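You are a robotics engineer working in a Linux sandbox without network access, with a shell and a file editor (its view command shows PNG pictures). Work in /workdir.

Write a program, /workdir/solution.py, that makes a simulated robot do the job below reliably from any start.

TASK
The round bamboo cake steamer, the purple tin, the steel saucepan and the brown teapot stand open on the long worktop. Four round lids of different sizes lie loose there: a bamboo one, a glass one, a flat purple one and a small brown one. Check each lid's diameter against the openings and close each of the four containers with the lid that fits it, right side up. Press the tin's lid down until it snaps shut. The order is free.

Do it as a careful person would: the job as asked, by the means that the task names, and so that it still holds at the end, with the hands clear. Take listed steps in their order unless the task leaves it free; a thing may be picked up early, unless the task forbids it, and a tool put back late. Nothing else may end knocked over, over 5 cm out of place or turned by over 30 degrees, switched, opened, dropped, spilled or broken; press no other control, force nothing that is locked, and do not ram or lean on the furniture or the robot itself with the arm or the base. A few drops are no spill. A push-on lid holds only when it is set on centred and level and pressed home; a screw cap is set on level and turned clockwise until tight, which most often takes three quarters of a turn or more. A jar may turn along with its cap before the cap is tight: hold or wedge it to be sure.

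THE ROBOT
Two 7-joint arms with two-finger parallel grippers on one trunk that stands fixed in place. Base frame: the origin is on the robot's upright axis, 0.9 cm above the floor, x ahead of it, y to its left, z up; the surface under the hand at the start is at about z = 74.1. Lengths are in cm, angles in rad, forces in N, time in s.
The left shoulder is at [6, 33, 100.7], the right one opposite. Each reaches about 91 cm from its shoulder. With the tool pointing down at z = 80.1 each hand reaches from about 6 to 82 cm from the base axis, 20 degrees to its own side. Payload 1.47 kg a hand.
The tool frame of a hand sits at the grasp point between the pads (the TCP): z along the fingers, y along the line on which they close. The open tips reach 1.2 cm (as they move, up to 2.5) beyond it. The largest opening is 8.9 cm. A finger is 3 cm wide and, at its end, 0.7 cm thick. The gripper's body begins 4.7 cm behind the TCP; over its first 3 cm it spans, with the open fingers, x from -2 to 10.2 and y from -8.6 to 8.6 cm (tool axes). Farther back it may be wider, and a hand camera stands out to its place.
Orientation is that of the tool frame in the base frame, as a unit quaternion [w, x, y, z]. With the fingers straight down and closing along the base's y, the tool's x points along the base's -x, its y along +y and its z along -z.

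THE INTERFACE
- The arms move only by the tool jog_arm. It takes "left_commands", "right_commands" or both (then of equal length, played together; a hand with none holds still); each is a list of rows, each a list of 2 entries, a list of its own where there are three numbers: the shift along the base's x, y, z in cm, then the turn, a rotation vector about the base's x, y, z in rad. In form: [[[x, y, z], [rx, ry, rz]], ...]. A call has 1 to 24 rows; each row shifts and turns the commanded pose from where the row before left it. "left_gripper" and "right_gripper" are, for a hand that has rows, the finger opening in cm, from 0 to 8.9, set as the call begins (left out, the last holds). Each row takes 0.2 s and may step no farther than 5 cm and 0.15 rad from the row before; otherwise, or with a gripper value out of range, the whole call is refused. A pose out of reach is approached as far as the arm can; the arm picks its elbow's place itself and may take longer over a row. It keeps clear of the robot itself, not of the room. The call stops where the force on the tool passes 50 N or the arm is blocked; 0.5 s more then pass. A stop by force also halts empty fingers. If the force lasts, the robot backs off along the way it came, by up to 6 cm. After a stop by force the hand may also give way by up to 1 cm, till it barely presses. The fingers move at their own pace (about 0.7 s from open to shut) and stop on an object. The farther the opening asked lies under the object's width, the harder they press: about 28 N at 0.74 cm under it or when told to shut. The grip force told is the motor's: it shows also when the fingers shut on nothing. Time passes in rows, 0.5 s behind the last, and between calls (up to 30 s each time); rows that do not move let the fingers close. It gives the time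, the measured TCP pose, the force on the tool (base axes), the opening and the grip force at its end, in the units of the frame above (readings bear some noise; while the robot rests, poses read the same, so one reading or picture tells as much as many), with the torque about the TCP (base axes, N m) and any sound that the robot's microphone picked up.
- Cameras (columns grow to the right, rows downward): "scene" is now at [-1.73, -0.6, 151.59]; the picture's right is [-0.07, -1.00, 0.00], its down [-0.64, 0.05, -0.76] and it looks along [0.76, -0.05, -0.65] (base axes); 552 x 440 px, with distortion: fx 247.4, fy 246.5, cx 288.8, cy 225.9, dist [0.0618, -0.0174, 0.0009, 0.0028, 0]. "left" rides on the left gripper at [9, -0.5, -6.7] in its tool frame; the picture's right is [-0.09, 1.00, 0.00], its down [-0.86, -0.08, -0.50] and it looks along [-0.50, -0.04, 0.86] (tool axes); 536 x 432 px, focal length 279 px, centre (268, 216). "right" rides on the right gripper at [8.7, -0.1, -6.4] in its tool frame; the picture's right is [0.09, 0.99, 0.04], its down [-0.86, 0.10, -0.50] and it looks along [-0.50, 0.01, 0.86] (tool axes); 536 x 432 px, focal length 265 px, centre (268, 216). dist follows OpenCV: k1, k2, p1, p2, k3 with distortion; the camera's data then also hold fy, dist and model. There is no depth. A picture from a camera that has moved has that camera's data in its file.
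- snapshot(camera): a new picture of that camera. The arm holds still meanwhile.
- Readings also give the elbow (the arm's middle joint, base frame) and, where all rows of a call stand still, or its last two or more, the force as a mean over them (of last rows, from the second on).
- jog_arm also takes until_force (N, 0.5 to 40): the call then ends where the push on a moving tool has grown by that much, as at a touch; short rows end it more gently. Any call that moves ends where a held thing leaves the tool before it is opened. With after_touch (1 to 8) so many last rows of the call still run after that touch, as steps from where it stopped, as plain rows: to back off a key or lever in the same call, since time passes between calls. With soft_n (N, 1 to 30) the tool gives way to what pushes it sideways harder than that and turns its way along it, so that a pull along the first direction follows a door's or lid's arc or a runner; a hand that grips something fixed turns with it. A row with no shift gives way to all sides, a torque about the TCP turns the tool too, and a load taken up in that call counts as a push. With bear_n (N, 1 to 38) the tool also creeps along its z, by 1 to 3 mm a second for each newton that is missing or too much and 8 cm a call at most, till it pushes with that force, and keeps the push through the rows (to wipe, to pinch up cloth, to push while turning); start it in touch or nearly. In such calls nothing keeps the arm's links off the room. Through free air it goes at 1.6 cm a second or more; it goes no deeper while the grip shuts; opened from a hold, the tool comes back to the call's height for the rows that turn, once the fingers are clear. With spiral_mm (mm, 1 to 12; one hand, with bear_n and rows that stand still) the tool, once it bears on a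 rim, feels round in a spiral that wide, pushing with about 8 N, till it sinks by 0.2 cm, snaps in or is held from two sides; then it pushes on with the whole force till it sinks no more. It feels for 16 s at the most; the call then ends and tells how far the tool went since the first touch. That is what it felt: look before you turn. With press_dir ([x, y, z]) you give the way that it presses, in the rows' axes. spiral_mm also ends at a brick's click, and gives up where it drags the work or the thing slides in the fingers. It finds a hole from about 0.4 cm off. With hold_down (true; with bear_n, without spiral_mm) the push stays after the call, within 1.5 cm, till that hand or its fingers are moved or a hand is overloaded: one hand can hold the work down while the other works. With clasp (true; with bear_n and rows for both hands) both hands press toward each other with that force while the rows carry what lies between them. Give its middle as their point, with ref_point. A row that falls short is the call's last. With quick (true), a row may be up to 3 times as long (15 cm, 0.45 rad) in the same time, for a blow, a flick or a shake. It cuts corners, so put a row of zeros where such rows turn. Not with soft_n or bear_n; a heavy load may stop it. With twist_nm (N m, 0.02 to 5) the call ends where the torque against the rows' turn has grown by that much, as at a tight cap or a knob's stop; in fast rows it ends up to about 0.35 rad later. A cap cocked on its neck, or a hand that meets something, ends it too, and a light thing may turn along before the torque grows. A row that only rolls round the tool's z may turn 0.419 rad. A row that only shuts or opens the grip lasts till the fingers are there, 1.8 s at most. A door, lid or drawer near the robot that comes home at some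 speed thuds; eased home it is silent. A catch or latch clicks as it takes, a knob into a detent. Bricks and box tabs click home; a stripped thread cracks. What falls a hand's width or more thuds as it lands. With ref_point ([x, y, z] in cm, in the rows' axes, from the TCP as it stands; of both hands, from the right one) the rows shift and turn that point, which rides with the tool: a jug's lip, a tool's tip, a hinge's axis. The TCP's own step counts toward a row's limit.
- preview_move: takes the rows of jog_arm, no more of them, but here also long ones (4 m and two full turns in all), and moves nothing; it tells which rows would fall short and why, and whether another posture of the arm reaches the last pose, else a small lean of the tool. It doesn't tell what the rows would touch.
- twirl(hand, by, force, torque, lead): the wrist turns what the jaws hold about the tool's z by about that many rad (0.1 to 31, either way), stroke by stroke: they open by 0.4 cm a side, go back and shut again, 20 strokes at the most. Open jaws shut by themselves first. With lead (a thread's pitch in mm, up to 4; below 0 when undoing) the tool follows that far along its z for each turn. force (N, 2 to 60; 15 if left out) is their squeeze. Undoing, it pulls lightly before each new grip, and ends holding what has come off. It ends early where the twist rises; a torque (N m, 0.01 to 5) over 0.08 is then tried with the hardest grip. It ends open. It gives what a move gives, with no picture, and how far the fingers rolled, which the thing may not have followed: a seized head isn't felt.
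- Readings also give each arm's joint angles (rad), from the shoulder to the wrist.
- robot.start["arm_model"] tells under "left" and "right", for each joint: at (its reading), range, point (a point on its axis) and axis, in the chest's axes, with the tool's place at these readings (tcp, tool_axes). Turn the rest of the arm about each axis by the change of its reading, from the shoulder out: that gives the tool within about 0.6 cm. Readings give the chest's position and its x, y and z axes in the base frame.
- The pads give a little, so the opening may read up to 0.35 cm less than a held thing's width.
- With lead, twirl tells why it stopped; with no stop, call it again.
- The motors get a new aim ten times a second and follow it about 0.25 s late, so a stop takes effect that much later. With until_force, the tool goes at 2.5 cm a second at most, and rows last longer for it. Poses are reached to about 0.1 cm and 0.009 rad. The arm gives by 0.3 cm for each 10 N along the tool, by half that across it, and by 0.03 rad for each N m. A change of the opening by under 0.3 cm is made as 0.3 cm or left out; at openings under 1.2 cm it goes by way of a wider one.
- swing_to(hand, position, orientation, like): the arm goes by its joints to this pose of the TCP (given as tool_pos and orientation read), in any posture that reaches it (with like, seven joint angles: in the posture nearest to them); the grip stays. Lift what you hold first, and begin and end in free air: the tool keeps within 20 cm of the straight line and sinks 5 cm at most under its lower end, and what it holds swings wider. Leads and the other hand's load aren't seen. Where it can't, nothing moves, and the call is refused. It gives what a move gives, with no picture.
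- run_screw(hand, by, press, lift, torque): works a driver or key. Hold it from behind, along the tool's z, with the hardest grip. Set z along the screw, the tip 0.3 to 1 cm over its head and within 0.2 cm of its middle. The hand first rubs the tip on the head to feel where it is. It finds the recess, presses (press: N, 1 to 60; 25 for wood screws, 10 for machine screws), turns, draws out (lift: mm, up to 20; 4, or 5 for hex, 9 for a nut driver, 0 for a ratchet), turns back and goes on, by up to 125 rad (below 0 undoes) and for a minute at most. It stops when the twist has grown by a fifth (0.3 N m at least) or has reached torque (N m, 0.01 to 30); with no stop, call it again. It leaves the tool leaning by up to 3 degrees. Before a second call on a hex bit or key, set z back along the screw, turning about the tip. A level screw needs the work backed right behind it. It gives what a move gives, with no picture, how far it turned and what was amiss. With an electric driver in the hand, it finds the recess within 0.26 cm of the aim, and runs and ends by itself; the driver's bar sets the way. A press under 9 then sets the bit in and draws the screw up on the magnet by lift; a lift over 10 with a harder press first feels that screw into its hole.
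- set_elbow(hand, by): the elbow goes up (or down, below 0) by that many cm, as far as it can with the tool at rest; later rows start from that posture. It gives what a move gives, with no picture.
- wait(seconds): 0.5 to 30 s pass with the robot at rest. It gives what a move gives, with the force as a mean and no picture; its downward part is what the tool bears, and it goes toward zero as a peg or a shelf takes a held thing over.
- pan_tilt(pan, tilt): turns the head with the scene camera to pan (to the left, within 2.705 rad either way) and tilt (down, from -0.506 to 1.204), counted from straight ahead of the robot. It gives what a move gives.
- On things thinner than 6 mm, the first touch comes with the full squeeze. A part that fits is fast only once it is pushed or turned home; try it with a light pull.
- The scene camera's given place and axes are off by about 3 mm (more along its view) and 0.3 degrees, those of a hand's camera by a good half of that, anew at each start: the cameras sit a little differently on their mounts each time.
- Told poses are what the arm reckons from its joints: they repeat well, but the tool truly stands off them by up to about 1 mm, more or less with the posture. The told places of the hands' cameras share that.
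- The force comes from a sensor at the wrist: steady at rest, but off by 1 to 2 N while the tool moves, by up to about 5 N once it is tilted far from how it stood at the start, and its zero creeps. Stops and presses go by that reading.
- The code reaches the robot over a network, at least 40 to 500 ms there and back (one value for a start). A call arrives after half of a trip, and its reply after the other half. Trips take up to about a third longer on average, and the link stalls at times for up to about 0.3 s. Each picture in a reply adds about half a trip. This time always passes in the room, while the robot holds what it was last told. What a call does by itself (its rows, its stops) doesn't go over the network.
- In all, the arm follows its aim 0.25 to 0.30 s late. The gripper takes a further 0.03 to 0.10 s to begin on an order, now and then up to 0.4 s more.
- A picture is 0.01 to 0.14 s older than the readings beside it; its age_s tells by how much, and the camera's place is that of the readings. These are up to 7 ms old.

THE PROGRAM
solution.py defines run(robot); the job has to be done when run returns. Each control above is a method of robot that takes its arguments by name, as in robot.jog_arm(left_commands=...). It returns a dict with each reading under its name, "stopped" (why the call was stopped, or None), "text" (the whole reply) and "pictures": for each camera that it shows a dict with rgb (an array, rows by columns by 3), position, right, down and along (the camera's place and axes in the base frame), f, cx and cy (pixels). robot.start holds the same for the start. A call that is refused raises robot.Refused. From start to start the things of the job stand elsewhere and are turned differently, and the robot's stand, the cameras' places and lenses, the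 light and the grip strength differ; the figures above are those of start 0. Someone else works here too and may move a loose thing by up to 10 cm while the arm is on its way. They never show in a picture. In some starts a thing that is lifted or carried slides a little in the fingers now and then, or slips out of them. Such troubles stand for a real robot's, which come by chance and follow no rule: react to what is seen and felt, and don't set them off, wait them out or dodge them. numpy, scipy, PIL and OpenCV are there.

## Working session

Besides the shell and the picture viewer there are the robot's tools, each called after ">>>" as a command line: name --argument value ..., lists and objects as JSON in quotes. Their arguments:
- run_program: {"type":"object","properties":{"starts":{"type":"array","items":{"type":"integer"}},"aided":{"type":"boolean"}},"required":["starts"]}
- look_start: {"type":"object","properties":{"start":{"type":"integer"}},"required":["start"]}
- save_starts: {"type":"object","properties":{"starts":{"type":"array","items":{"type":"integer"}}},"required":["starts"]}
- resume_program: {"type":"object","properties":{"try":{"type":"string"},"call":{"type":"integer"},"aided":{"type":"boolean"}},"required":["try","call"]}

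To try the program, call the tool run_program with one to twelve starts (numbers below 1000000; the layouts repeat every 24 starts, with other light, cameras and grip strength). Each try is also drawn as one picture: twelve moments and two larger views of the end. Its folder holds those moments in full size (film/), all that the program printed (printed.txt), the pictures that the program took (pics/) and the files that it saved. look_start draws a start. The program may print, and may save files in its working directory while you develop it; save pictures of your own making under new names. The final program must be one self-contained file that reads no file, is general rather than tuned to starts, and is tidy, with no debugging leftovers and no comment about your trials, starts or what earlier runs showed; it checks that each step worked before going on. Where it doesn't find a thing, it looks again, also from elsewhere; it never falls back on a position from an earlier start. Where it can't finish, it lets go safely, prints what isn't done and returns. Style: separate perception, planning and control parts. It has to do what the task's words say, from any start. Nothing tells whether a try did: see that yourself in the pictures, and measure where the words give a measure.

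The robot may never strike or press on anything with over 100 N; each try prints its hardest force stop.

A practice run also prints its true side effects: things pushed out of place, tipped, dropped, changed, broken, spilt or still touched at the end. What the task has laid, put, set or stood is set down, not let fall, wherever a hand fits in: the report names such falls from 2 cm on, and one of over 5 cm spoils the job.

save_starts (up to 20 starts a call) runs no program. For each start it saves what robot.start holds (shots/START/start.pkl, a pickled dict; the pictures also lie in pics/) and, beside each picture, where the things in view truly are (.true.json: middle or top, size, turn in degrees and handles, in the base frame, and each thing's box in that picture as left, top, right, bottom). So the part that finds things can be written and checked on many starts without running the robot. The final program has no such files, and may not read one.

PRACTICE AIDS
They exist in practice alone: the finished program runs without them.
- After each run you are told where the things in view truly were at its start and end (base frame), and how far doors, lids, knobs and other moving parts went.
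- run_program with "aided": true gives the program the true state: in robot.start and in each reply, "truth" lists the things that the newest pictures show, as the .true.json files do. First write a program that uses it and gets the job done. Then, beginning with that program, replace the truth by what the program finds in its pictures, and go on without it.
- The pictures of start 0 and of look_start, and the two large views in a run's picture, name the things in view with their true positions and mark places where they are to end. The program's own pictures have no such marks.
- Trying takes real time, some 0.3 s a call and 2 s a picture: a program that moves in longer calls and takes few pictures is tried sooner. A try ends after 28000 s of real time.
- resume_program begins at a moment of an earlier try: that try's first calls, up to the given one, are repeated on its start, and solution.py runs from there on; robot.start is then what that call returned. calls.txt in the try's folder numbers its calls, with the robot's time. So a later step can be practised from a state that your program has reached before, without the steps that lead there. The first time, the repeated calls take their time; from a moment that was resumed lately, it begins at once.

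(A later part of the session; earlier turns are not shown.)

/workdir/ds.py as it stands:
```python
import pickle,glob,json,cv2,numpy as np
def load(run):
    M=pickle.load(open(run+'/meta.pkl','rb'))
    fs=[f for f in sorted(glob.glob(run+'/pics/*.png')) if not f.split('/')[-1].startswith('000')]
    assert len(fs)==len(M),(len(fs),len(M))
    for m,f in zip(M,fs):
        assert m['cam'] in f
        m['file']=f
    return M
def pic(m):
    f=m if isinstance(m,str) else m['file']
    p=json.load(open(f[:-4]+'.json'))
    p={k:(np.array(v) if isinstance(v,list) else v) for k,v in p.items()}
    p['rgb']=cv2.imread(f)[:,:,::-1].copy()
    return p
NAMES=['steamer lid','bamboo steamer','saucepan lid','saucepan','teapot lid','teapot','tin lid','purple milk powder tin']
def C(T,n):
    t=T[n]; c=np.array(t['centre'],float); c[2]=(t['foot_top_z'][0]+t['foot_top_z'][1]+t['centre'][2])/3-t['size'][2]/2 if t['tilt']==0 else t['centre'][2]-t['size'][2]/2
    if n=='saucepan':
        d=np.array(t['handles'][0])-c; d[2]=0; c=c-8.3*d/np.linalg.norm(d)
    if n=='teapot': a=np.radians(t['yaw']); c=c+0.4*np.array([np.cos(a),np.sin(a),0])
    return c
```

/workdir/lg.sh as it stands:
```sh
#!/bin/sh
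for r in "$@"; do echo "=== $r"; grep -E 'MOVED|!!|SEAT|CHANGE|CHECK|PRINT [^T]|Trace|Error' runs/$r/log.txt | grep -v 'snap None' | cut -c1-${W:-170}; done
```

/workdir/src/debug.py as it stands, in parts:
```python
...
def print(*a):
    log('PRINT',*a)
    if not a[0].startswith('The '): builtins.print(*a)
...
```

>>> run_program --starts '[5,10,7]' --aided true

```text
start 5: the program ran to its end; ended at 375 s after 250 calls; force stops 0; side effects: none; picture: runs/019_start5/film.png
truly, at the start (base frame, cm): steamer lid middle [50.4, 27.6, 77.9], turned -91.0 degrees; bamboo steamer middle [74.5, 16.3, 78.9], turned -88.0 degrees; purple milk powder tin middle [74.6, -6.6, 83.7], turned 152.0 degrees; teapot lid middle [60.7, -1.7, 77.3], turned -91.0 degrees; teapot middle [49.5, -36.0, 81.2], turned -103.0 degrees; saucepan lid middle [49.4, -15.4, 78.2], turned -91.0 degrees; saucepan middle [82.5, -25.2, 80.2], turned -2.0 degrees; tin lid middle [47.9, 6.6, 75.9], turned -91.0 degrees
truly, at the end (base frame, cm): steamer lid middle [74.5, 16.2, 84.2], turned -14.0 degrees; bamboo steamer middle [74.5, 16.3, 78.9], turned -88.0 degrees; purple milk powder tin middle [74.6, -6.6, 83.7], turned 151.0 degrees; teapot lid middle [49.7, -36.4, 88.2], turned -132.0 degrees; teapot middle [49.5, -36.0, 81.2], turned -103.0 degrees; saucepan lid middle [74.1, -25.0, 86.9], turned -85.0 degrees; saucepan middle [82.5, -25.2, 80.2], turned -2.0 degrees; measuring jug middle [58.1, -59.5, 82.6], turned -132.0 degrees
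truly, parts that move: top drawer slides from 0 (shut) to 380 (open) mm: 0 at the start, 0 to 0 on the way, 0 at the end; dish soap pump slides from 0 (shut) to 13 (open) mm: -0 at the start, -0 to -0 on the way, -0 at the end; middle drawer slides from 0 (shut) to 380 (open) mm: 0 at the start, 0 to 0 on the way, 0 at the end; right sink cupboard door turns from 0 (shut) to 88 (open) degrees: 0 at the start, 0 to 0 on the way, 0 at the end; spray bottle trigger turns from 0 (shut) to 20 (open) degrees: -0 at the start, -0 to -0 on the way, -0 at the end; rice cooker heat dial turns from 210 (shut) to 0 (open) degrees: 210 at the start, 210 to 210 on the way, 210 at the end; dial turns from 0 (shut) to 355 (open) degrees: 0 at the start, 0 to 0 on the way, 0 at the end; food cupboard door turns from 0 (shut) to 88 (open) degrees: 0 at the start, 0 to 0 on the way, 0 at the end
Closing the teapot, attempt 1: stopped in row 7 (right hand): the held thing left the tool; the commanded pose is now the measured one.
All four containers are closed.

start 10: the program ran to its end; ended at 372 s after 269 calls; force stops 1, the hardest at 57 N; side effects: none; picture: runs/019_start10/film.png
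truly, at the start (base frame, cm): steamer lid middle [54.2, 35.5, 76.6], turned 123.0 degrees; bamboo steamer middle [79.5, 14.1, 77.6], turned -83.0 degrees; purple milk powder tin middle [78.2, -4.2, 82.5], turned -17.0 degrees; teapot lid middle [64.7, -3.8, 76.1], turned -94.0 degrees; teapot middle [46.2, -44.3, 80.0], turned -95.0 degrees; saucepan lid middle [52.8, -17.0, 77.0], turned -94.0 degrees; saucepan middle [85.4, -27.2, 78.9], turned -13.0 degrees; tin lid middle [52.2, 5.0, 74.7], turned -94.0 degrees
truly, at the end (base frame, cm): steamer lid middle [79.5, 14.0, 83.0], turned 165.0 degrees; bamboo steamer middle [79.5, 14.1, 77.6], turned -83.0 degrees; purple milk powder tin middle [78.2, -4.2, 82.5], turned -17.0 degrees; teapot lid middle [46.2, -44.7, 87.0], turned -165.0 degrees; teapot middle [46.2, -44.3, 80.0], turned -97.0 degrees; saucepan lid middle [77.2, -25.3, 85.6], turned -106.0 degrees; saucepan middle [85.4, -27.2, 78.9], turned -13.0 degrees; spray bottle trigger middle [82.1, 46.7, 96.6], turned to -0.0 degrees (shut 0.0, open 20.0); measuring jug middle [63.3, -58.9, 81.3], turned -82.0 degrees
truly, parts that move: spray bottle trigger turns from 0 (shut) to 20 (open) degrees: -0 at the start, -0 to -0 on the way, -0 at the end; top drawer slides from 0 (shut) to 380 (open) mm: 0 at the start, 0 to 0 on the way, 0 at the end; right sink cupboard door turns from 0 (shut) to 88 (open) degrees: 0 at the start, 0 to 0 on the way, 0 at the end; rice cooker heat dial turns from 210 (shut) to 0 (open) degrees: 210 at the start, 210 to 210 on the way, 210 at the end; dial turns from 0 (shut) to 355 (open) degrees: 0 at the start, 0 to 0 on the way, 0 at the end; middle drawer slides from 0 (shut) to 380 (open) mm: 0 at the start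, 0 to 0 on the way, 0 at the end; food cupboard door turns from 0 (shut) to 88 (open) degrees: 0 at the start, 0 to 0 on the way, 0 at the end
Closing the teapot, attempt 1: stopped in row 9 (right hand): the force on the tool passed its limit at 57 N (the readings are from after the stop); the commanded pose is now the measured one.
All four containers are closed.

start 7: the program ran to its end; ended at 415 s after 254 calls; force stops 0; side effects: none; picture: runs/019_start7/film.png
truly, at the start (base frame, cm): steamer lid middle [43.7, 36.7, 78.0], turned 12.0 degrees; bamboo steamer middle [71.2, 19.4, 79.0], turned -102.0 degrees; purple milk powder tin middle [73.1, -1.1, 83.9], turned -89.0 degrees; teapot lid middle [58.1, 0.5, 77.5], turned -89.0 degrees; teapot middle [47.3, -34.6, 81.4], turned -76.0 degrees; saucepan lid middle [47.4, -13.7, 78.4], turned -89.0 degrees; saucepan middle [79.3, -22.3, 80.3], turned -2.0 degrees; tin lid middle [44.9, 8.2, 76.1], turned -89.0 degrees
truly, at the end (base frame, cm): steamer lid middle [71.3, 19.3, 84.4], turned -12.0 degrees; bamboo steamer middle [71.2, 19.4, 79.0], turned -102.0 degrees; purple milk powder tin middle [73.2, -1.2, 83.9], turned -88.0 degrees; teapot lid middle [47.5, -34.9, 88.4], turned -137.0 degrees; teapot middle [47.3, -34.6, 81.4], turned -76.0 degrees; saucepan lid middle [70.9, -22.1, 87.1], turned -104.0 degrees; saucepan middle [79.3, -22.3, 80.3], turned -2.0 degrees; measuring jug middle [54.6, -57.9, 82.7], turned -130.0 degrees; spray bottle middle [72.2, 51.6, 88.9], turned -142.0 degrees; blunt wok scraper middle [72.4, 35.6, 76.4], turned -8.0 degrees
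truly, parts that move: dish soap pump slides from 0 (shut) to 13 (open) mm: -0 at the start, -0 to -0 on the way, -0 at the end; top drawer slides from 0 (shut) to 380 (open) mm: 0 at the start, 0 to 0 on the way, 0 at the end; right sink cupboard door turns from 0 (shut) to 88 (open) degrees: 0 at the start, 0 to 0 on the way, 0 at the end; rice cooker heat dial turns from 210 (shut) to 0 (open) degrees: 210 at the start, 210 to 210 on the way, 210 at the end; dial turns from 0 (shut) to 355 (open) degrees: 0 at the start, 0 to 0 on the way, 0 at the end; middle drawer slides from 0 (shut) to 380 (open) mm: 0 at the start, 0 to 0 on the way, 0 at the end; food cupboard door turns from 0 (shut) to 88 (open) degrees: 0 at the start, 0 to 0 on the way, 0 at the end
Closing the teapot, attempt 1: stopped in row 6 (right hand): the held thing left the tool; the commanded pose is now the measured one.
All four containers are closed.
```

```bash
cd /workdir && ./lg.sh $(cd runs; ls -d 019_* 018_* 2>/dev/null)
```

```text
=== 019_start10
  72.3 SEAT bamboo lid True believed [-0.   -0.05  0.03] true [ 0.1 -0.1 10. ]
  79.4 CHECK bamboo lid True lean 0.5 dz 0.01 true [ 0.   -0.1   6.33] 0
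 127.9 SEAT glass lid True believed [0.01 0.02 0.  ] true [-0.04  0.08 12.32]
 135.2 CHECK glass lid True lean 0.6 dz 0.09 true [-0.04 -0.02  8.62] 0
 186.8 !! jog_arm None stopped in row 9 (right hand): the force on the tool passed its limit at 57 N (the readings are from after the stop); the commanded pose is now the
 186.8 PRINT Closing the teapot, attempt 1: stopped in row 9 (right hand): the force on the tool passed its limit at 57 N (the readings are from after the stop); the comm
 206.8 MOVED teapot lid [46.1, -44.7, 87.0] [64.7, -3.9, 76.1] tilt 0 yaw -165.0 -93.0 survey<do
 255.2 SEAT brown lid True believed [ 0.04 -0.04  0.28] true [-0.05  0.1  14.35]
 262.2 CHECK brown lid True lean 0.4 dz 0.35 true [ 0.05 -0.   10.95] 0
 330.0 SEAT purple lid True believed [ 0.05 -0.04 -0.06] true [ 0.    0.   19.87]
 343.1 CHECK purple lid True lean 0.4 dz 0.11 true [ 0.   0.1 16. ] 0
 371.3 PRINT All four containers are closed.
=== 019_start5
  79.0 SEAT bamboo lid True believed [ 0.01 -0.04 -0.06] true [ 0.    0.   10.23]
  86.8 CHECK bamboo lid True lean 0.4 dz -0.07 true [ 0.   -0.1   6.33] 0
 141.9 SEAT glass lid True believed [ 0.01 -0.02 -0.02] true [-0.12 -0.03 12.08]
 149.8 CHECK glass lid True lean 0.9 dz -0.01 true [-0.02 -0.03  8.68] 0
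 187.8 !! jog_arm None stopped in row 7 (right hand): the held thing left the tool; the commanded pose is now the measured one [] pick_up
 187.8 PRINT Closing the teapot, attempt 1: stopped in row 7 (right hand): the held thing left the tool; the commanded pose is now the measured one.
 195.1 MOVED teapot lid [60.8, -1.5, 77.3] [60.3, -1.1, 77.3] tilt 0 yaw -92.0 -94.0 survey<do
 247.9 SEAT brown lid True believed [ 0.04 -0.05 -0.38] true [ 0.19 -0.01 15.02]
 256.4 CHECK brown lid True lean 0.4 dz -0.28 true [ 0.29 -0.01 10.92] 0
 331.7 SEAT purple lid True believed [ 0.02  0.   -0.06] true [ 0.  -0.1 19.9]
 345.4 CHECK purple lid True lean 0.6 dz -0.22 true [ 0.  0. 16.] 0
 373.1 PRINT All four containers are closed.
=== 019_start7
  85.5 SEAT bamboo lid True believed [ 0.06 -0.05 -0.11] true [ 0.1  -0.2  10.27]
  94.6 CHECK bamboo lid True lean 0.5 dz -0.10 true [ 0.1  -0.1   6.33] 0
 154.8 SEAT glass lid True believed [0.01 0.01 0.08] true [ 0.08  0.05 12.52]
 163.5 CHECK glass lid True lean 0.6 dz 0.12 true [-0.02  0.05  8.68] 0
 210.3 !! jog_arm None stopped in row 6 (right hand): the held thing left the tool; the commanded pose is now the measured one [] 
 210.3 PRINT Closing the teapot, attempt 1: stopped in row 6 (right hand): the held thing left the tool; the commanded pose is now the measured one.
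 217.1 MOVED teapot lid [58.5, 0.4, 81.3] [56.0, -6.5, 77.5] tilt 0 yaw -88.0 -106.0 survey<do
 274.1 SEAT brown lid True believed [ 0.08 -0.01  0.08] true [ 0.    0.09 14.55]
 282.5 CHECK brown lid True lean 0.9 dz -0.05 true [ 0.1   0.09 10.95] 0
 364.2 SEAT purple lid True believed [ 0.06 -0.04  0.04] true [ 0.1  0.  19.8]
 377.9 !! jog_arm None None ['right hand out of reach, approached as far as the arm can: row 2 (row 2: the arm is stretched; short by 0.4 cm and 0.017 rad)'] travel<trave
 384.8 CHECK purple lid True lean 0.2 dz 0.20 true [ 0.  0. 16.] 0
 413.2 PRINT All four containers are closed.
```

```bash
cd /workdir && awk '$1>=140 && $1<=204' runs/019_start10/log.txt | grep -v 'survey\|travel' | cut -c1-175 | sed 's/ q \[[^]]*\] e \[[^]]*\]//'
```

```text
 140.7   find teapot r #51 look_at<measure_rim d [-0.01  0.08  0.17] err [0.15 0.   0.06] s 1.009 sup 0.98 cov 0.98 lean 0.0 tt 0 0.0s
 140.7   find teapot r #51 look_at<measure_rim d [ 0.   -0.    0.02] err [0.15 0.   0.08] s 1.009 sup 0.98 cov 0.98 lean 0.0 tt 0 0.0s
 144.8     . jog_a r [ 46.57 -44.73  92.98] ytr [-16.5  14.6  -0.1] F [-0.2 -0.7 -0.7] w 3.48  measure_rim<put_on
 144.8   find teapot r #53 look_at<measure_rim d [-0.06  0.02 -0.04] err [0.1  0.02 0.04] s 1.009 sup 0.95 cov 0.58 lean 0.0 tt 0 0.0s
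 144.8   find teapot rr #53 look_at<measure_rim d [ 0.03 -0.01  0.01] err [0.12 0.02 0.06] s 1.008 sup 0.95 cov 0.97 lean 0.0 tt 0 0.0s
 150.7   find brown lid r #55 look_at<approach d [ 0.07  0.25 -0.1 ] err [0.08 0.13 0.31] s 0.995 sup 0.82 cov 0.95 lean 0.0 tt 0 0.0s
 150.7   find brown lid r #55 look_at<approach d [-0.   -0.   -0.03] err [0.08 0.13 0.28] s 0.995 sup 0.83 cov 0.95 lean 0.0 tt 0 0.0s
 158.5     . jog_a r [64.86 -3.4  85.53] ytr [56.6 15.2  0.2] F [ 0.8 -0.7 -1.2] w 3.48  approach<pick_up
 158.5   find brown lid r #57 look_at<approach d [ 0.02  0.01 -0.03] err [0.1  0.13 0.25] s 0.995 sup 0.85 cov 0.82 lean 0.0 tt 0 0.0s
 158.5   find brown lid rr #57 look_at<approach d [-0.01 -0.01 -0.01] err [0.09 0.13 0.23] s 0.995 sup 0.86 cov 1.00 lean 0.0 tt 0 0.0s
 161.6     . jog_a r [64.98 -3.52 81.41] ytr [56.6 15.2  0.2] F [ 0.8 -0.8 -0.9] w 3.48  approach<pick_up
 161.6   find brown lid r #59 look_at<approach d [0.01 0.02 0.06] err [0.1  0.14 0.29] s 0.995 sup 0.76 cov 0.68 lean 0.0 tt 0 0.0s
 161.6   find brown lid rrr #59 look_at<approach d [-0.01 -0.01 -0.02] err [0.09 0.13 0.27] s 0.995 sup 0.82 cov 1.00 lean 0.0 tt 0 0.0s
 165.8     . jog_a r [64.93 -3.41 78.76] ytr [56.1 14.8 -0.1] F [ 0.7 -0.6 -0.6] w 3.48 TOUCH take<pick_up
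 166.8     . jog_a r [64.93 -3.43 78.85] ytr [56.1 14.8 -0.1] F [ 0.9 -0.8 -1.1] w 3.48  take<pick_up
 168.5     . jog_a r [65.   -3.4  79.17] ytr [56.1 14.8 -0.2] F [ 0.  -1.3  3.1] w 1.96  take<pick_up
 170.2     . jog_a r [64.93 -3.44 79.61] ytr [56.1 14.8 -0.1] F [ 0.8 -0.8 -1.7] w 1.96  pick_up
 172.3     . jog_a r [64.97 -3.38 83.06] ytr [56.1 14.8 -0.1] F [ 0.9 -0.7 -1.8] w 1.96  pick_up
 172.3   find brown lid r #61 check_hold<pick_up d [ 0.18  0.04 -0.04] err [0.13 0.2  0.26] s 0.995 sup 0.90 cov 0.57 lean 0.9 tt 0 0.0s
 172.3   find brown lid r #61 check_hold<pick_up d [ 0.17  0.05 -0.02] err [0.12 0.21 0.28] s 0.995 sup 0.86 cov 0.55 lean 0.0 tt 0 0.0s
 173.8     . jog_a r [64.9  -3.36 83.96] ytr [56.  14.9 -0.2] F [ 0.8 -0.7 -1.8] w 1.96  
 176.7     . jog_a r [ 53.36 -29.19  93.94] ytr [10.9 14.7  0.1] F [ 0.  -0.7 -2.2] w 1.96  
 176.7   find brown lid r #62 check_hold<put_on d [ 0.   -0.04  0.03] err [ 0.17 -0.04  0.25] s 0.995 sup 0.99 cov 0.62 lean 0.6 tt 0 0.0s
 176.7   find brown lid r #62 check_hold<put_on d [ 0.   -0.04  0.02] err [ 0.17 -0.03  0.24] s 0.995 sup 0.99 cov 0.62 lean 0.0 tt 0 0.0s
 179.4     . jog_a r [ 46.53 -44.69  93.99] ytr [-16.2  14.7  -0.4] F [-0.1 -0.7 -1.3] w 1.96  
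 180.6     . jog_a r [ 46.57 -44.59  93.59] ytr [-16.2  14.7  -0.4] F [-0.2 -0.7 -1.4] w 1.96  put_on
 180.6   find brown lid r #65 check_hold<set_into_seat d [0.02 0.05 0.02] err [ 0.15 -0.11  0.28] s 0.995 sup 0.88 cov 0.56 lean 0.7 tt 0 0.0s
 180.6   find brown lid r #65 check_hold<set_into_seat d [0.03 0.06 0.04] err [ 0.15 -0.1   0.3 ] s 0.995 sup 0.91 cov 0.57 lean 0.0 tt 0 0.0s
 183.0     . jog_a r [ 46.51 -44.68  91.33] ytr [-16.2  14.7  -0.4] F [-0.2 -0.7 -1.6] w 1.96  set_into_seat
 184.3     . jog_a r [ 46.53 -44.68  91.07] ytr [-16.2  14.7  -0.4] F [-0.2 -0.7 -1.7] w 1.96  set_into_seat
 186.8 !! jog_arm None stopped in row 9 (right hand): the force on the tool passed its limit at 57 N (the readings are from after the stop); the commanded pose is now the meas
 186.8     . jog_a r [ 46.47 -44.69  90.06] ytr [-16.2  14.7  -0.4] F [-2.1 -1.   1.1] w 1.96 TOUCH set_into_seat
 186.8 PRINT Closing the teapot, attempt 1: stopped in row 9 (right hand): the force on the tool passed its limit at 57 N (the readings are from after the stop); the commanded
 189.2     . jog_a r [ 46.52 -44.68  93.88] ytr [-16.2  14.7  -0.4] F [-0.2 -0.7 -1.6] w 1.96  
 191.7     . jog_a r [ 54.27 -27.4   93.96] ytr [14.2 14.7 -0.3] F [ 0.4 -0.9 -1.7] w 1.96  
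 194.6     . jog_a r [64.81 -3.53 83.94] ytr [56.7 14.7 -0.4] F [ 1.  -0.5 -1.6] w 1.96  
 199.2     . jog_a r [64.85 -3.56 79.17] ytr [56.6 14.7 -0.3] F [ 0.7 -0.9 -0.3] w 1.96 TOUCH set_down
 200.9     . jog_a r [64.85 -3.56 79.17] ytr [56.6 14.7 -0.3] F [ 1.  -0.7 -1. ] w 3.44  let_go<let_go
 203.2     . jog_a r [64.81 -3.57 99.31] ytr [56.5 14.5 -0.4] F [ 0.9 -0.6 -1.1] w 3.44  recover<do
```

```bash
cd /workdir && ls runs/019_start10; grep -n -i "until\|stop" runs/019_start10/calls.txt | cut -c1-260 | sed -n '14,24p'; python - <<'E'
import ds,glob,re
for r in sorted(glob.glob('runs/01[679]_*'))[:3]:
    for m in ds.load(r):
        if m['state'].get('stopped'): print(r[5:],m['held'] and m['held'][0],m['state']['stopped'][:200])
E
```

```text
calls.txt
film
film.png
log.txt
meta.pkl
pics
printed.txt
solution.py
016_start0 steamer lid stopped in row 10 (left hand): the force on the tool changed by as much as was asked; the commanded pose now lies on the row's line, as far along as the tool got
016_start0 saucepan lid stopped in row 10 (right hand): the force on the tool changed by as much as was asked; the commanded pose now lies on the row's line, as far along as the tool got
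016_start0 teapot lid stopped in row 9 (right hand): the force on the tool changed by as much as was asked; the commanded pose now lies on the row's line, as far along as the tool got
016_start0 tin lid stopped in row 11 (left hand): the force on the tool changed by as much as was asked; the commanded pose now lies on the row's line, as far along as the tool got
016_start3 steamer lid stopped in row 10 (left hand): the force on the tool changed by as much as was asked; the commanded pose now lies on the row's line, as far along as the tool got
016_start3 saucepan lid stopped in row 9 (right hand): the force on the tool changed by as much as was asked; the commanded pose now lies on the row's line, as far along as the tool got
016_start3 tin lid stopped in row 10 (right hand): the force on the tool changed by as much as was asked; the commanded pose now lies on the row's line, as far along as the tool got
016_start3 teapot lid stopped in row 10 (right hand): the force on the tool changed by as much as was asked; the commanded pose now lies on the row's line, as far along as the tool got
017_start1 steamer lid stopped in row 10 (left hand): the force on the tool changed by as much as was asked; the commanded pose now lies on the row's line, as far along as the tool got
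017_start1 saucepan lid stopped in row 9 (right hand): the force on the tool changed by as much as was asked; the commanded pose now lies on the row's line, as far along as the tool got
017_start1 teapot lid stopped in row 10 (right hand): the force on the tool changed by as much as was asked; the commanded pose now lies on the row's line, as far along as the tool got
017_start1 tin lid stopped in row 10 (left hand): the force on the tool changed by as much as was asked; the commanded pose now lies on the row's line, as far along as the tool got
```

```bash
cd /workdir && wc -l src/* && cat src/10_head.py src/20_things.py src/40_planning.py
```

```text
  158 src/10_head.py
  132 src/20_things.py
  420 src/30_perception.py
  195 src/40_planning.py
  268 src/50_control.py
  285 src/60_job.py
  145 src/aided.py
   80 src/debug.py
    9 src/e4.py
 1692 total
"""Close a steamer, a tin, a saucepan and a teapot with the lids that fit them.

Everything is found as circles in the camera pictures. Lids with a handle or knob
are carried by one hand; the flat lid is clasped between both and then pressed home.
Lengths are in cm, angles in rad and forces in N, in the robot's base frame.
"""
from collections import Counter
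from contextlib import suppress
from dataclasses import dataclass, replace
from functools import cached_property
from itertools import count, product

import cv2
import numpy as np
from scipy.ndimage import gaussian_filter1d, maximum_filter1d
from scipy.optimize import linear_sum_assignment
from scipy.spatial.transform import Rotation

DEG = np.pi / 180
UP = np.array([0.0, 0.0, 1.0])
HANDS = ("left", "right")
SIDE = {"left": 1.0, "right": -1.0}


class StepFailed(Exception):
    """A step did not have the effect that it should have had."""


def heading(angle):
    """The level unit vector at this angle from straight ahead."""
    return np.array([np.cos(angle), np.sin(angle), 0.0])


def level(vector):
    """The vector without its vertical part."""
    return np.array([vector[0], vector[1], 0.0])


def level_distance(a, b):
    return float(np.hypot(a[0] - b[0], a[1] - b[1]))


# ------------------------------------------------------------------ the robot's shape

CAMERA_AHEAD = np.diag([1.0, -1.0, -1.0])    # fingers down, hand camera on the far side
HALF_FINGER = 1.5
FINGER_THICKNESS = 0.7
WIDE_OPEN = 8.9
SHOULDER = {hand: np.array([6.0, 33.0 * SIDE[hand], 100.7]) for hand in HANDS}
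WRIST = np.array([-7.6, 0.0, -24.7])         # in the tool frame, with the last joint in its middle


@dataclass(frozen=True)
class Pose:
    """A hand's TCP: the fingers lean by tilt toward the heading yaw, and by roll to its left."""
    position: np.ndarray
    yaw: float
    tilt: float
    roll: float = 0.0

    @staticmethod
    def from_reading(position, quaternion):
        return Pose.from_axes(position, Rotation.from_quat([*quaternion[1:], quaternion[0]]).as_matrix())

    @staticmethod
    def from_axes(position, axes):
        yaw, roll, pitch = Rotation.from_matrix(axes @ CAMERA_AHEAD).as_euler("ZXY")
        return Pose(np.array(position, float), yaw, -pitch, roll)

    @property
    def axes(self):
        return Rotation.from_euler("ZXY", [self.yaw, self.roll, -self.tilt]).as_matrix() @ CAMERA_AHEAD

    def shifted(self, shift):
        return replace(self, position=self.position + shift)

    def at_height(self, z):
        return self.shifted((z - self.position[2]) * UP)

    def toward(self, other, share):
        """The pose that lies this share of the way to the other one."""
        mine = (self.position, self.yaw, self.tilt, self.roll)
        theirs = (other.position, other.yaw, other.tilt, other.roll)
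        return Pose(*(a + share * (b - a) for a, b in zip(mine, theirs)))

    def to_base(self, points):
        return np.asarray(points) @ self.axes.T + self.position

    def to_tool(self, points):
        return (np.asarray(points) - self.position) @ self.axes

    def placing(self, tool_point, place):
        """This pose, shifted so that a point given in the tool frame lies at the place."""
        return self.shifted(place - self.to_base(tool_point))


def tip_length(opening):
    """How far the finger tips reach beyond the TCP: they swing on links 5.5 cm long."""
    return np.sqrt(5.5 ** 2 - (opening / 2 - 0.9) ** 2) - 3.0


def lowest_tip(opening):
    """The point, in the tool frame, between the lower corners of a leaning hand's tips."""
    return np.array([-HALF_FINGER, 0.0, tip_length(opening)])


def hand_balls(opening):
    """Fingers, linkage, body and camera as balls (x, y, z, radius) in the tool frame."""
    tip, half = tip_length(opening), opening / 2
    balls = [(9.0, 0, -7.6, 2.6), (6.0, 0, -10.5, 2.0)]
    balls += [(0, 0, z, 4.4) for z in (-14.0, -18.0, -22.0, -26.0)]
    for side in (-1, 1):
        balls += [(x, side * (half + 0.4), tip - back, 0.8) for x in (-0.8, 0.8) for back in (0.7, 1.9, 3.1)]
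        balls += [(0, side * (half + 1.0), tip - 2.6, 1.0), (0, side * (half + 1.3), tip - 4.4, 1.4),
                  (0, side * (half + 2.5), tip - 6.2, 1.7), (0, side * (half / 2 + 3.0), tip / 2 - 7.7, 1.8),
                  (0, side * (half / 2 + 1.4), tip / 2 - 6.3, 1.6), (0, side * 2.4, -10.5, 3.6)]
    return np.array(balls)


def joint_axes(model, angles):
    """An arm's joint axes at these angles: a point on each, from the shoulder, and their directions."""
    points, axes = np.array(model["point"], float), np.array(model["axis"], float)
    for i, change in enumerate(np.subtract(angles, model["at"])):
        turn = Rotation.from_rotvec(change * axes[i])
        points[i:], axes[i:] = turn.apply(points[i:] - points[i]) + points[i], turn.apply(axes[i:])
    return points - points[0], axes


def arm_balls(hand, model, angles):
    """An arm's links as balls in the base frame: their centres and their radii."""
    points, axes = joint_axes(model, angles)
    elbow, wrist = points[3], points[5]
    elbow_out, forearm_back, wrist_out = SIDE[hand] * axes[3:6]
    links = [(-8 * axes[1], 8 * axes[1], 7.0),
             (points[0], points[2], 7.5),
             (elbow - 2 * elbow_out, elbow + 8 * elbow_out, 7.5),
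             (elbow + 6 * elbow_out, wrist + 32 * forearm_back + 4 * elbow_out, 6.0),
             (wrist + 36 * forearm_back, wrist + 13 * forearm_back, 5.5),
             (wrist + 15 * forearm_back + wrist_out, wrist + 5 * forearm_back + 7 * wrist_out, 4.8),
             (wrist - 3.5 * wrist_out, wrist + 7.5 * wrist_out, 5.7)]
    centres = np.vstack([np.linspace(start, end, 7) for start, end, _ in links])
    return SHOULDER[hand] + centres, np.repeat([radius for _, _, radius in links], 7)


def stretch(hand, pose):
    """How far the wrist is from the shoulder, at best, with the hand at this pose."""
    fingers = pose.axes[:, 2]
    offset = pose.position + WRIST[2] * fingers - SHOULDER[hand]
    along = offset @ fingers
    return np.hypot(along, np.linalg.norm(offset - along * fingers) + WRIST[0])


def bearing(hand, place):
    """The heading from the hand's shoulder to the place."""
    offset = place - SHOULDER[hand]
    return np.arctan2(offset[1], offset[0])


# ------------------------------------------------------------------ the things

AROUND = np.linspace(0, 2 * np.pi, 120, endpoint=False)

# Tints: weights of red, green and blue.
LIGHT = (0.33, 0.34, 0.33)
DARK = (-0.33, -0.34, -0.33)
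YELLOW = (0.9, 0.4, -1.0)
ORANGE = (1.1, 0.0, -0.45)
UNLIT_CLAY = (-1.0, -0.3, 0.3)
PALE = (0.0, 1.0, 0.0)
VIOLET = (0.4, -1.3, 1.2)

# Colours: the ranges of hue (degrees), saturation and brightness.
BAMBOO = ((12, 80), (0.15, 1.0), (0.1, 9.0))
BROWN = ((0, 50), (0.2, 1.0), (0.2, 9.0))
PURPLE = ((215, 360), (0.1, 1.0), (0.0, 9.0))
STEEL = ((0, 360), (0.0, 0.32), (0.0, 9.0))


@dataclass(frozen=True)
class Ring:
    """A circle round a thing's axis that shows in pictures."""
    radius: float
    height: float
    tint: tuple = None      # ends at the ring on the way outward; without one, any change of colour counts
    line: bool = False      # the tint shows as a thin line instead
    walled: bool = False    # a wall of the same colour lies under it, so that only its far side shows
    on_knob: bool = False


@dataclass(frozen=True)
class Paint:
    """A circle round a thing's axis on which it has its typical colour."""
    radius: float
    height: float
    colour: tuple
    on_wall: bool = False


@dataclass(frozen=True)
class Handle:
    """A lid's knob or loop, and how the fingers stand when they close on it."""
    width: float
    opening: float
    tip_height: float       # the tips go this low unless they touch the lid before
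    tip_behind: float       # their lower corners stand this far short of the lid's axis
    is_loop: bool = False


@dataclass(frozen=True)
class Kind:
    """The usual shape of a thing. Its first ring is a lid's edge or a container's rim."""
    name: str
    rings: tuple
    paint: Paint
    body: tuple             # radius and height
    arms: tuple = ()        # spout and handle, as upright cylinders: distance, radius, bottom, top
    lip: float = 0.0        # how far a seated lid reaches below the rim
    handle: Handle = None
    snaps: bool = False

    @property
    def opening(self):
        """How far the fingers are open as they come to a lid of this kind."""
        return self.handle.opening if self.handle else 0.0


STEAMER = Kind("steamer", (Ring(10.03, 7.05, YELLOW, walled=True), Ring(9.17, 7.05, DARK)),
               Paint(9.5, 7.05, BAMBOO), body=(10.1, 7.1))
SAUCEPAN = Kind("saucepan", (Ring(8.95, 9.2, LIGHT),), Paint(6.5, 9.2, STEEL), body=(9.0, 9.3))
TEAPOT = Kind("teapot", (Ring(3.85, 11.6, UNLIT_CLAY),), Paint(5.0, 10.5, BROWN), body=(7.0, 11.7),
              arms=((8.0, 1.8, 3.5, 10.5), (10.0, 1.4, 4.5, 11.0), (12.0, 1.1, 6.0, 12.0)))
TIN = Kind("tin", (Ring(5.79, 16.75, LIGHT, line=True),), Paint(5.9, 13.0, PURPLE, on_wall=True), body=(5.9, 16.8))
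BAMBOO_LID = Kind("bamboo lid", (Ring(10.03, 3.0, YELLOW, walled=True),), Paint(6.0, 3.7, BAMBOO),
                  body=(10.1, 4.0), lip=0.7, handle=Handle(0.8, 3.5, 3.4, 0.6, is_loop=True))
GLASS_LID = Kind("glass lid", (Ring(8.97, 1.0), Ring(8.12, 1.4), Ring(7.86, 1.05, DARK)), Paint(8.5, 1.2, STEEL),
                 body=(9.0, 3.0), lip=0.5, handle=Handle(4.05, 6.0, 3.3, 1.0))
BROWN_LID = Kind("brown lid", (Ring(4.3, 0.9), Ring(0.82, 3.67, ORANGE, on_knob=True)), Paint(3.0, 1.7, BROWN),
                 body=(4.3, 3.0), lip=0.8, handle=Handle(1.95, 3.5, 1.3, 0.55))
PURPLE_LID = Kind("purple lid", (Ring(6.39, 1.1, VIOLET, walled=True), Ring(5.62, 1.2, PALE)),
                  Paint(6.0, 1.2, PURPLE), body=(6.4, 1.2), lip=0.75, snaps=True)
CONTAINERS = (STEAMER, SAUCEPAN, TEAPOT, TIN)
LIDS = (PURPLE_LID, BROWN_LID, BAMBOO_LID, GLASS_LID)


@dataclass(frozen=True)
class Thing:
    """A thing as it was seen."""
    kind: Kind
    centre: np.ndarray      # of its first ring
    scale: float = 1.0      # its size against the usual one
    lean: tuple = (0.0, 0.0)
    turn: float = 0.0       # the heading of its loop, or of its spout and handle
    support: float = 0.0    # the share of its rings, where in view, that showed as edges
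    cover: float = 0.0      # the share of the way round on which they did

    @property
    def radius(self):
        return self.scale * self.kind.rings[0].radius

    @property
    def foot(self):
        return self.centre - self.scale * self.kind.rings[0].height * UP

    @property
    def skew(self):
        """How far its lean lifts its first ring on one side."""
        return self.radius * np.hypot(*self.lean)

    def shifted(self, shift):
        return replace(self, centre=self.centre + shift)

    def standing_at(self, foot):
        return replace(self.shifted(foot - self.foot), lean=(0.0, 0.0))

    def seated_on(self, container):
        return self.standing_at(container.centre - self.scale * self.kind.lip * UP)

    def circle(self, radius, height):
        """Points of a circle round its axis; radius and height are those at the usual size."""
        around = radius * np.column_stack([np.cos(AROUND), np.sin(AROUND)])
        rise = height - self.kind.rings[0].height
        lean = np.asarray(self.lean)
        return self.centre + self.scale * np.column_stack([around + rise * lean, rise - around @ lean])

    def hull(self, margin):
        """Points round its body, from the foot up to the first ring."""
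        radius = self.kind.body[0] + margin
        return np.vstack([self.circle(radius, height) for height in (self.kind.lip / 2, self.kind.rings[0].height)])


# ------------------------------------------------------------------ planning

LONGEST_STRETCH = 63.6
TRAVEL_HEIGHT = 25.0            # of an empty hand above the worktop, clear of the tin
LIFT = 3.8                      # how high a lid is held above its place, or above its seat
HEADROOM = 3.0                  # between a carried lid and what it passes over
CAMERA_DOWN = 30 * DEG          # the hand's tilt at which its camera looks straight down
PINCH_TILT = 15 * DEG           # keeps the wrist bent, and so away from its singular posture
CLASP_TILT = 45 * DEG
CLASP_GAP = 1.2                 # between each hand and a flat lid before they close in
PARKED = {hand: Pose(np.array([44.0, 35.0 * SIDE[hand], 112.0]), 0.0, CAMERA_DOWN) for hand in HANDS}
LOOKOUTS = [PARKED] + [{hand: Pose(np.array([x, y * SIDE[hand], z]), 0.0, CAMERA_DOWN) for hand in HANDS}
                       for x, y, z in ((62.0, 18.0, 112.0), (46.0, 16.0, 110.0), (64.0, 34.0, 114.0))]
NUDGES = [np.zeros(3)] + [0.3 * heading(angle * DEG) for angle in (0, 180, 90, 270)]


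def match_lids(lids, containers):
    """For each kind of container, the lid whose diameter just covers its opening."""
    overlaps = 2 * np.add.outer([-container.radius for container in containers], [lid.radius for lid in lids])
    rows, columns = linear_sum_assignment(np.minimum(np.abs(overlaps - 0.6), 3) ** 2)
    return {containers[i].kind: lids[j] for i, j in zip(rows, columns) if -0.9 < overlaps[i, j] < 2.0}


def cylinders(things):
    """The room that the things take up, as upright cylinders (x, y, radius, top)."""
    parts = []
    for thing in things:
        radius, height = thing.kind.body
        shapes = [(0.0, radius, height)] + [(0.0, 2.2, height + 2.7)] * bool(thing.kind.handle)
        shapes += [(end * distance, radius, top) for distance, radius, _, top in thing.kind.arms for end in (-1, 1)]
        for distance, radius, top in thing.scale * np.array(shapes):
            parts.append([*(thing.foot + distance * heading(thing.turn))[:2], radius, thing.foot[2] + top])
    return np.array(parts).reshape(-1, 4)


def gaps(lid, obstacles):
    """The level gap between the lid's edge and each of the cylinders."""
    return np.linalg.norm(obstacles[:, :2] - lid.centre[:2], axis=1) - obstacles[:, 2] - lid.radius


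def clearance(pose, opening, obstacles):
    """How near the hand or its wrist comes to any of the cylinders."""
    balls = np.vstack([hand_balls(opening), [(WRIST[0], y, WRIST[2], 6.0) for y in (-6.0, 0.0, 6.0)]])
    centres = pose.to_base(balls[:, :3])[:, None]
    beside = np.linalg.norm(centres[..., :2] - obstacles[:, :2], axis=2) - obstacles[:, 2]
    above = centres[..., 2] - obstacles[:, 3]
    return np.min(np.hypot(np.maximum(beside, 0), np.maximum(above, 0)) - balls[:, 3:], initial=99.0)


@dataclass(frozen=True)
class Grasp:
    """A way to take a lid: one hand pinches its handle, or two shut hands clasp its edge."""
    hands: tuple
    yaw: float
    tilt: float

    def poses(self, lid, above=0.0):
        foot, handle = lid.foot + above * UP, lid.kind.handle
        if handle:
            behind = handle.tip_behind * (45 * DEG - self.tilt) / (45 * DEG - PINCH_TILT)
            tips = foot + lid.scale * handle.tip_height * UP - behind * heading(self.yaw)
            return {self.hands[0]: Pose(foot, self.yaw, self.tilt).placing(lowest_tip(handle.width), tips)}
        to_left = (lid.radius + CLASP_GAP) * heading(self.yaw + np.pi / 2)
        return {hand: Pose(foot, self.yaw - side * 12 * DEG, self.tilt, -side * 20 * DEG)
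                .placing(lowest_tip(0.0) + [0.0, side * FINGER_THICKNESS, 0.0], foot + side * to_left)
                for hand, side in SIDE.items()}

    def turned(self, by):
        return replace(self, yaw=self.yaw + by)

    def aligned(self, lid):
        """The nearest grasp whose fingers lie along the lid's loop, if it has one."""
        is_loop = lid.kind.handle and lid.kind.handle.is_loop
        return self.turned((lid.turn - self.yaw + np.pi / 2) % np.pi - np.pi / 2) if is_loop else self

    def turned_to(self, container):
        """The same hold, turned the way in which the arms reach the container best."""
        return replace(self, yaw=bearing(self.hands[0], container.centre)) if len(self.hands) == 1 else self

    def slack(self, lid, top):
        """How much farther the arms could stretch, from the lid up to this height."""
        return LONGEST_STRETCH - max(stretch(hand, each) for hand, pose in self.poses(lid).items()
                                     for each in (pose, pose.at_height(top)))

    def room(self, lid, obstacles):
        return min(clearance(pose, lid.kind.opening, obstacles) for pose in self.poses(lid).values())


def possible_grasps(lid):
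    """Grasps for the lid, each with how awkward it is for the arms."""
    if not lid.kind.handle:
        for turn, lean in product(range(-30, 31, 10), (0, 4, 8, 12)):
            yield Grasp(HANDS, turn * DEG, CLASP_TILT + lean * DEG), (3 * abs(turn) + 4 * lean) * DEG
        return
    for hand, lean in product(HANDS, range(0, 36, 5)):
        ahead = bearing(hand, lid.centre)
        turns = np.arange(-90, 91, 7.5) * DEG
        if lid.kind.handle.is_loop:
            turns = (lid.turn - ahead) % np.pi - np.array([0, np.pi])
        for turn in turns[np.abs(turns) < 105 * DEG]:
            yield Grasp((hand,), ahead + turn, PINCH_TILT + lean * DEG), abs(turn) + 4 * lean * DEG


def choose_grasp(lid, container, obstacles):
    """The easiest grasp that keeps clear of the other things and also reaches the container."""
    top = container.foot[2] + TRAVEL_HEIGHT
    options = []
    for grasp, awkwardness in possible_grasps(lid):
        slack = min(grasp.slack(lid, top), grasp.turned_to(container).slack(lid.seated_on(container), top))
        room = grasp.room(lid, obstacles)
        way = sum(level_distance(SHOULDER[grasp.hands[0]], thing.centre) for thing in (lid, container))
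        if slack > 0 and room > 0:
            options.append((awkwardness + 0.1 * way + 0.4 * max(2.0 - slack, 0) + max(2.5 - room, 0) ** 2, grasp))
    if not options:
        raise StepFailed("no hand has the room and the reach for it")
    return min(options, key=lambda option: option[0])[1]


def way_out(lid, obstacles):
    """The shortest level shift that takes the lid out from under whatever overhangs it."""
    tall = obstacles[obstacles[:, 3] > lid.foot[2] + 6.8]
    low = obstacles[obstacles[:, 3] > lid.foot[2] + 2.5]

    def gap(shift, parts):
        return np.min(gaps(lid.shifted(shift), parts), initial=99.0)

    def cost(shift):
        crowding = max(1.3 - gap(shift, tall), 0) + max(min(gap(0.0, low), 0.5) - gap(shift, low), 0)
        return 10 * crowding + np.linalg.norm(shift) + 0.7 * max(-shift[0], 0)

    return min((length * heading(angle) for length in np.arange(0, 12.1, 0.5) for angle in AROUND[::4]), key=cost)


def free_place(grasp, lid, obstacles):
    """The nearest station on the lid's level where there is room for it and for the hands."""
    turns = np.array([0, 30, -30, 60, -60] if lid.kind.handle else [0]) * DEG
    for length, angle, turn in product(np.arange(0, 15.1, 0.5), AROUND[::4], turns):
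        place = lid.shifted(length * heading(angle))
        turned = grasp.turned_to(place).turned(turn)
        if (place.centre[0] > lid.centre[0] - 2.0 and np.all(gaps(place, obstacles) > 0.7)
                and turned.room(place, obstacles) > 0.5):
            return turned, place
    raise StepFailed("there is no free place for the lid")


def route(grasp, lid, container, obstacles):
    """Three stations, each a grasp with the lid in it: above its place, at the top of a ramp, over the container.

    The lid climbs no higher than it must, so that it cannot fall far.
    """
    shift, turn = level(container.centre - lid.centre), grasp.turned_to(container).yaw - grasp.yaw
    room = min(grasp.room(lid, obstacles), 2.5)

    def station(share, rise):
        return grasp.turned(share * turn), lid.shifted(share * shift + rise * UP)

    def is_clear(turned, carried):
        tops = obstacles[gaps(carried, obstacles) < 1.2, 3]
        return np.all(tops + HEADROOM < carried.foot[2] + 0.25) and turned.room(carried, obstacles) >= room

    shares = np.linspace(0, 1, 25)
    rises = maximum_filter1d([next(rise for rise in count(LIFT, 0.5) if is_clear(*station(share, rise)))
                              for share in shares], 3)
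    steepness = np.max((rises[1:] - rises[0]) / shares[1:])
    ramp = (rises.max() - rises[0]) / steepness if steepness > 0 else 0.0
    return station(0.0, rises[0]), station(ramp, rises.max()), station(1.0, rises.max())


def within_reach(hand, pose):
    """The pose, with the hand leaning farther if the arm cannot reach it otherwise."""
    while stretch(hand, pose) > LONGEST_STRETCH + 0.5 and pose.tilt < 70 * DEG:
        pose = replace(pose, tilt=pose.tilt + 2 * DEG)
    return pose


def reaching(hand, tips, least_tilt):
    """The pose with the shut finger tips at this place that leans no more than the arm's reach demands."""
    for tilt in np.arange(least_tilt, 66 * DEG, 3 * DEG):
        pose = Pose(tips, bearing(hand, tips), tilt).placing(lowest_tip(0.0), tips)
        if stretch(hand, pose) < LONGEST_STRETCH - 1.0:
            return pose
    raise StepFailed("it is out of reach")


def nearer_hand(thing):
    return "left" if thing.centre[1] > 0 else "right"


def inspection_poses(hand, lid):
    """Two poses above a lid from which the hand's camera sees how it leans."""
    ahead = heading(bearing(hand, lid.centre))
    return [reaching(hand, lid.centre + height * UP - back * ahead, CAMERA_DOWN)
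            for height, back in ((11.0, 1.0), (14.0, 11.0))]
```

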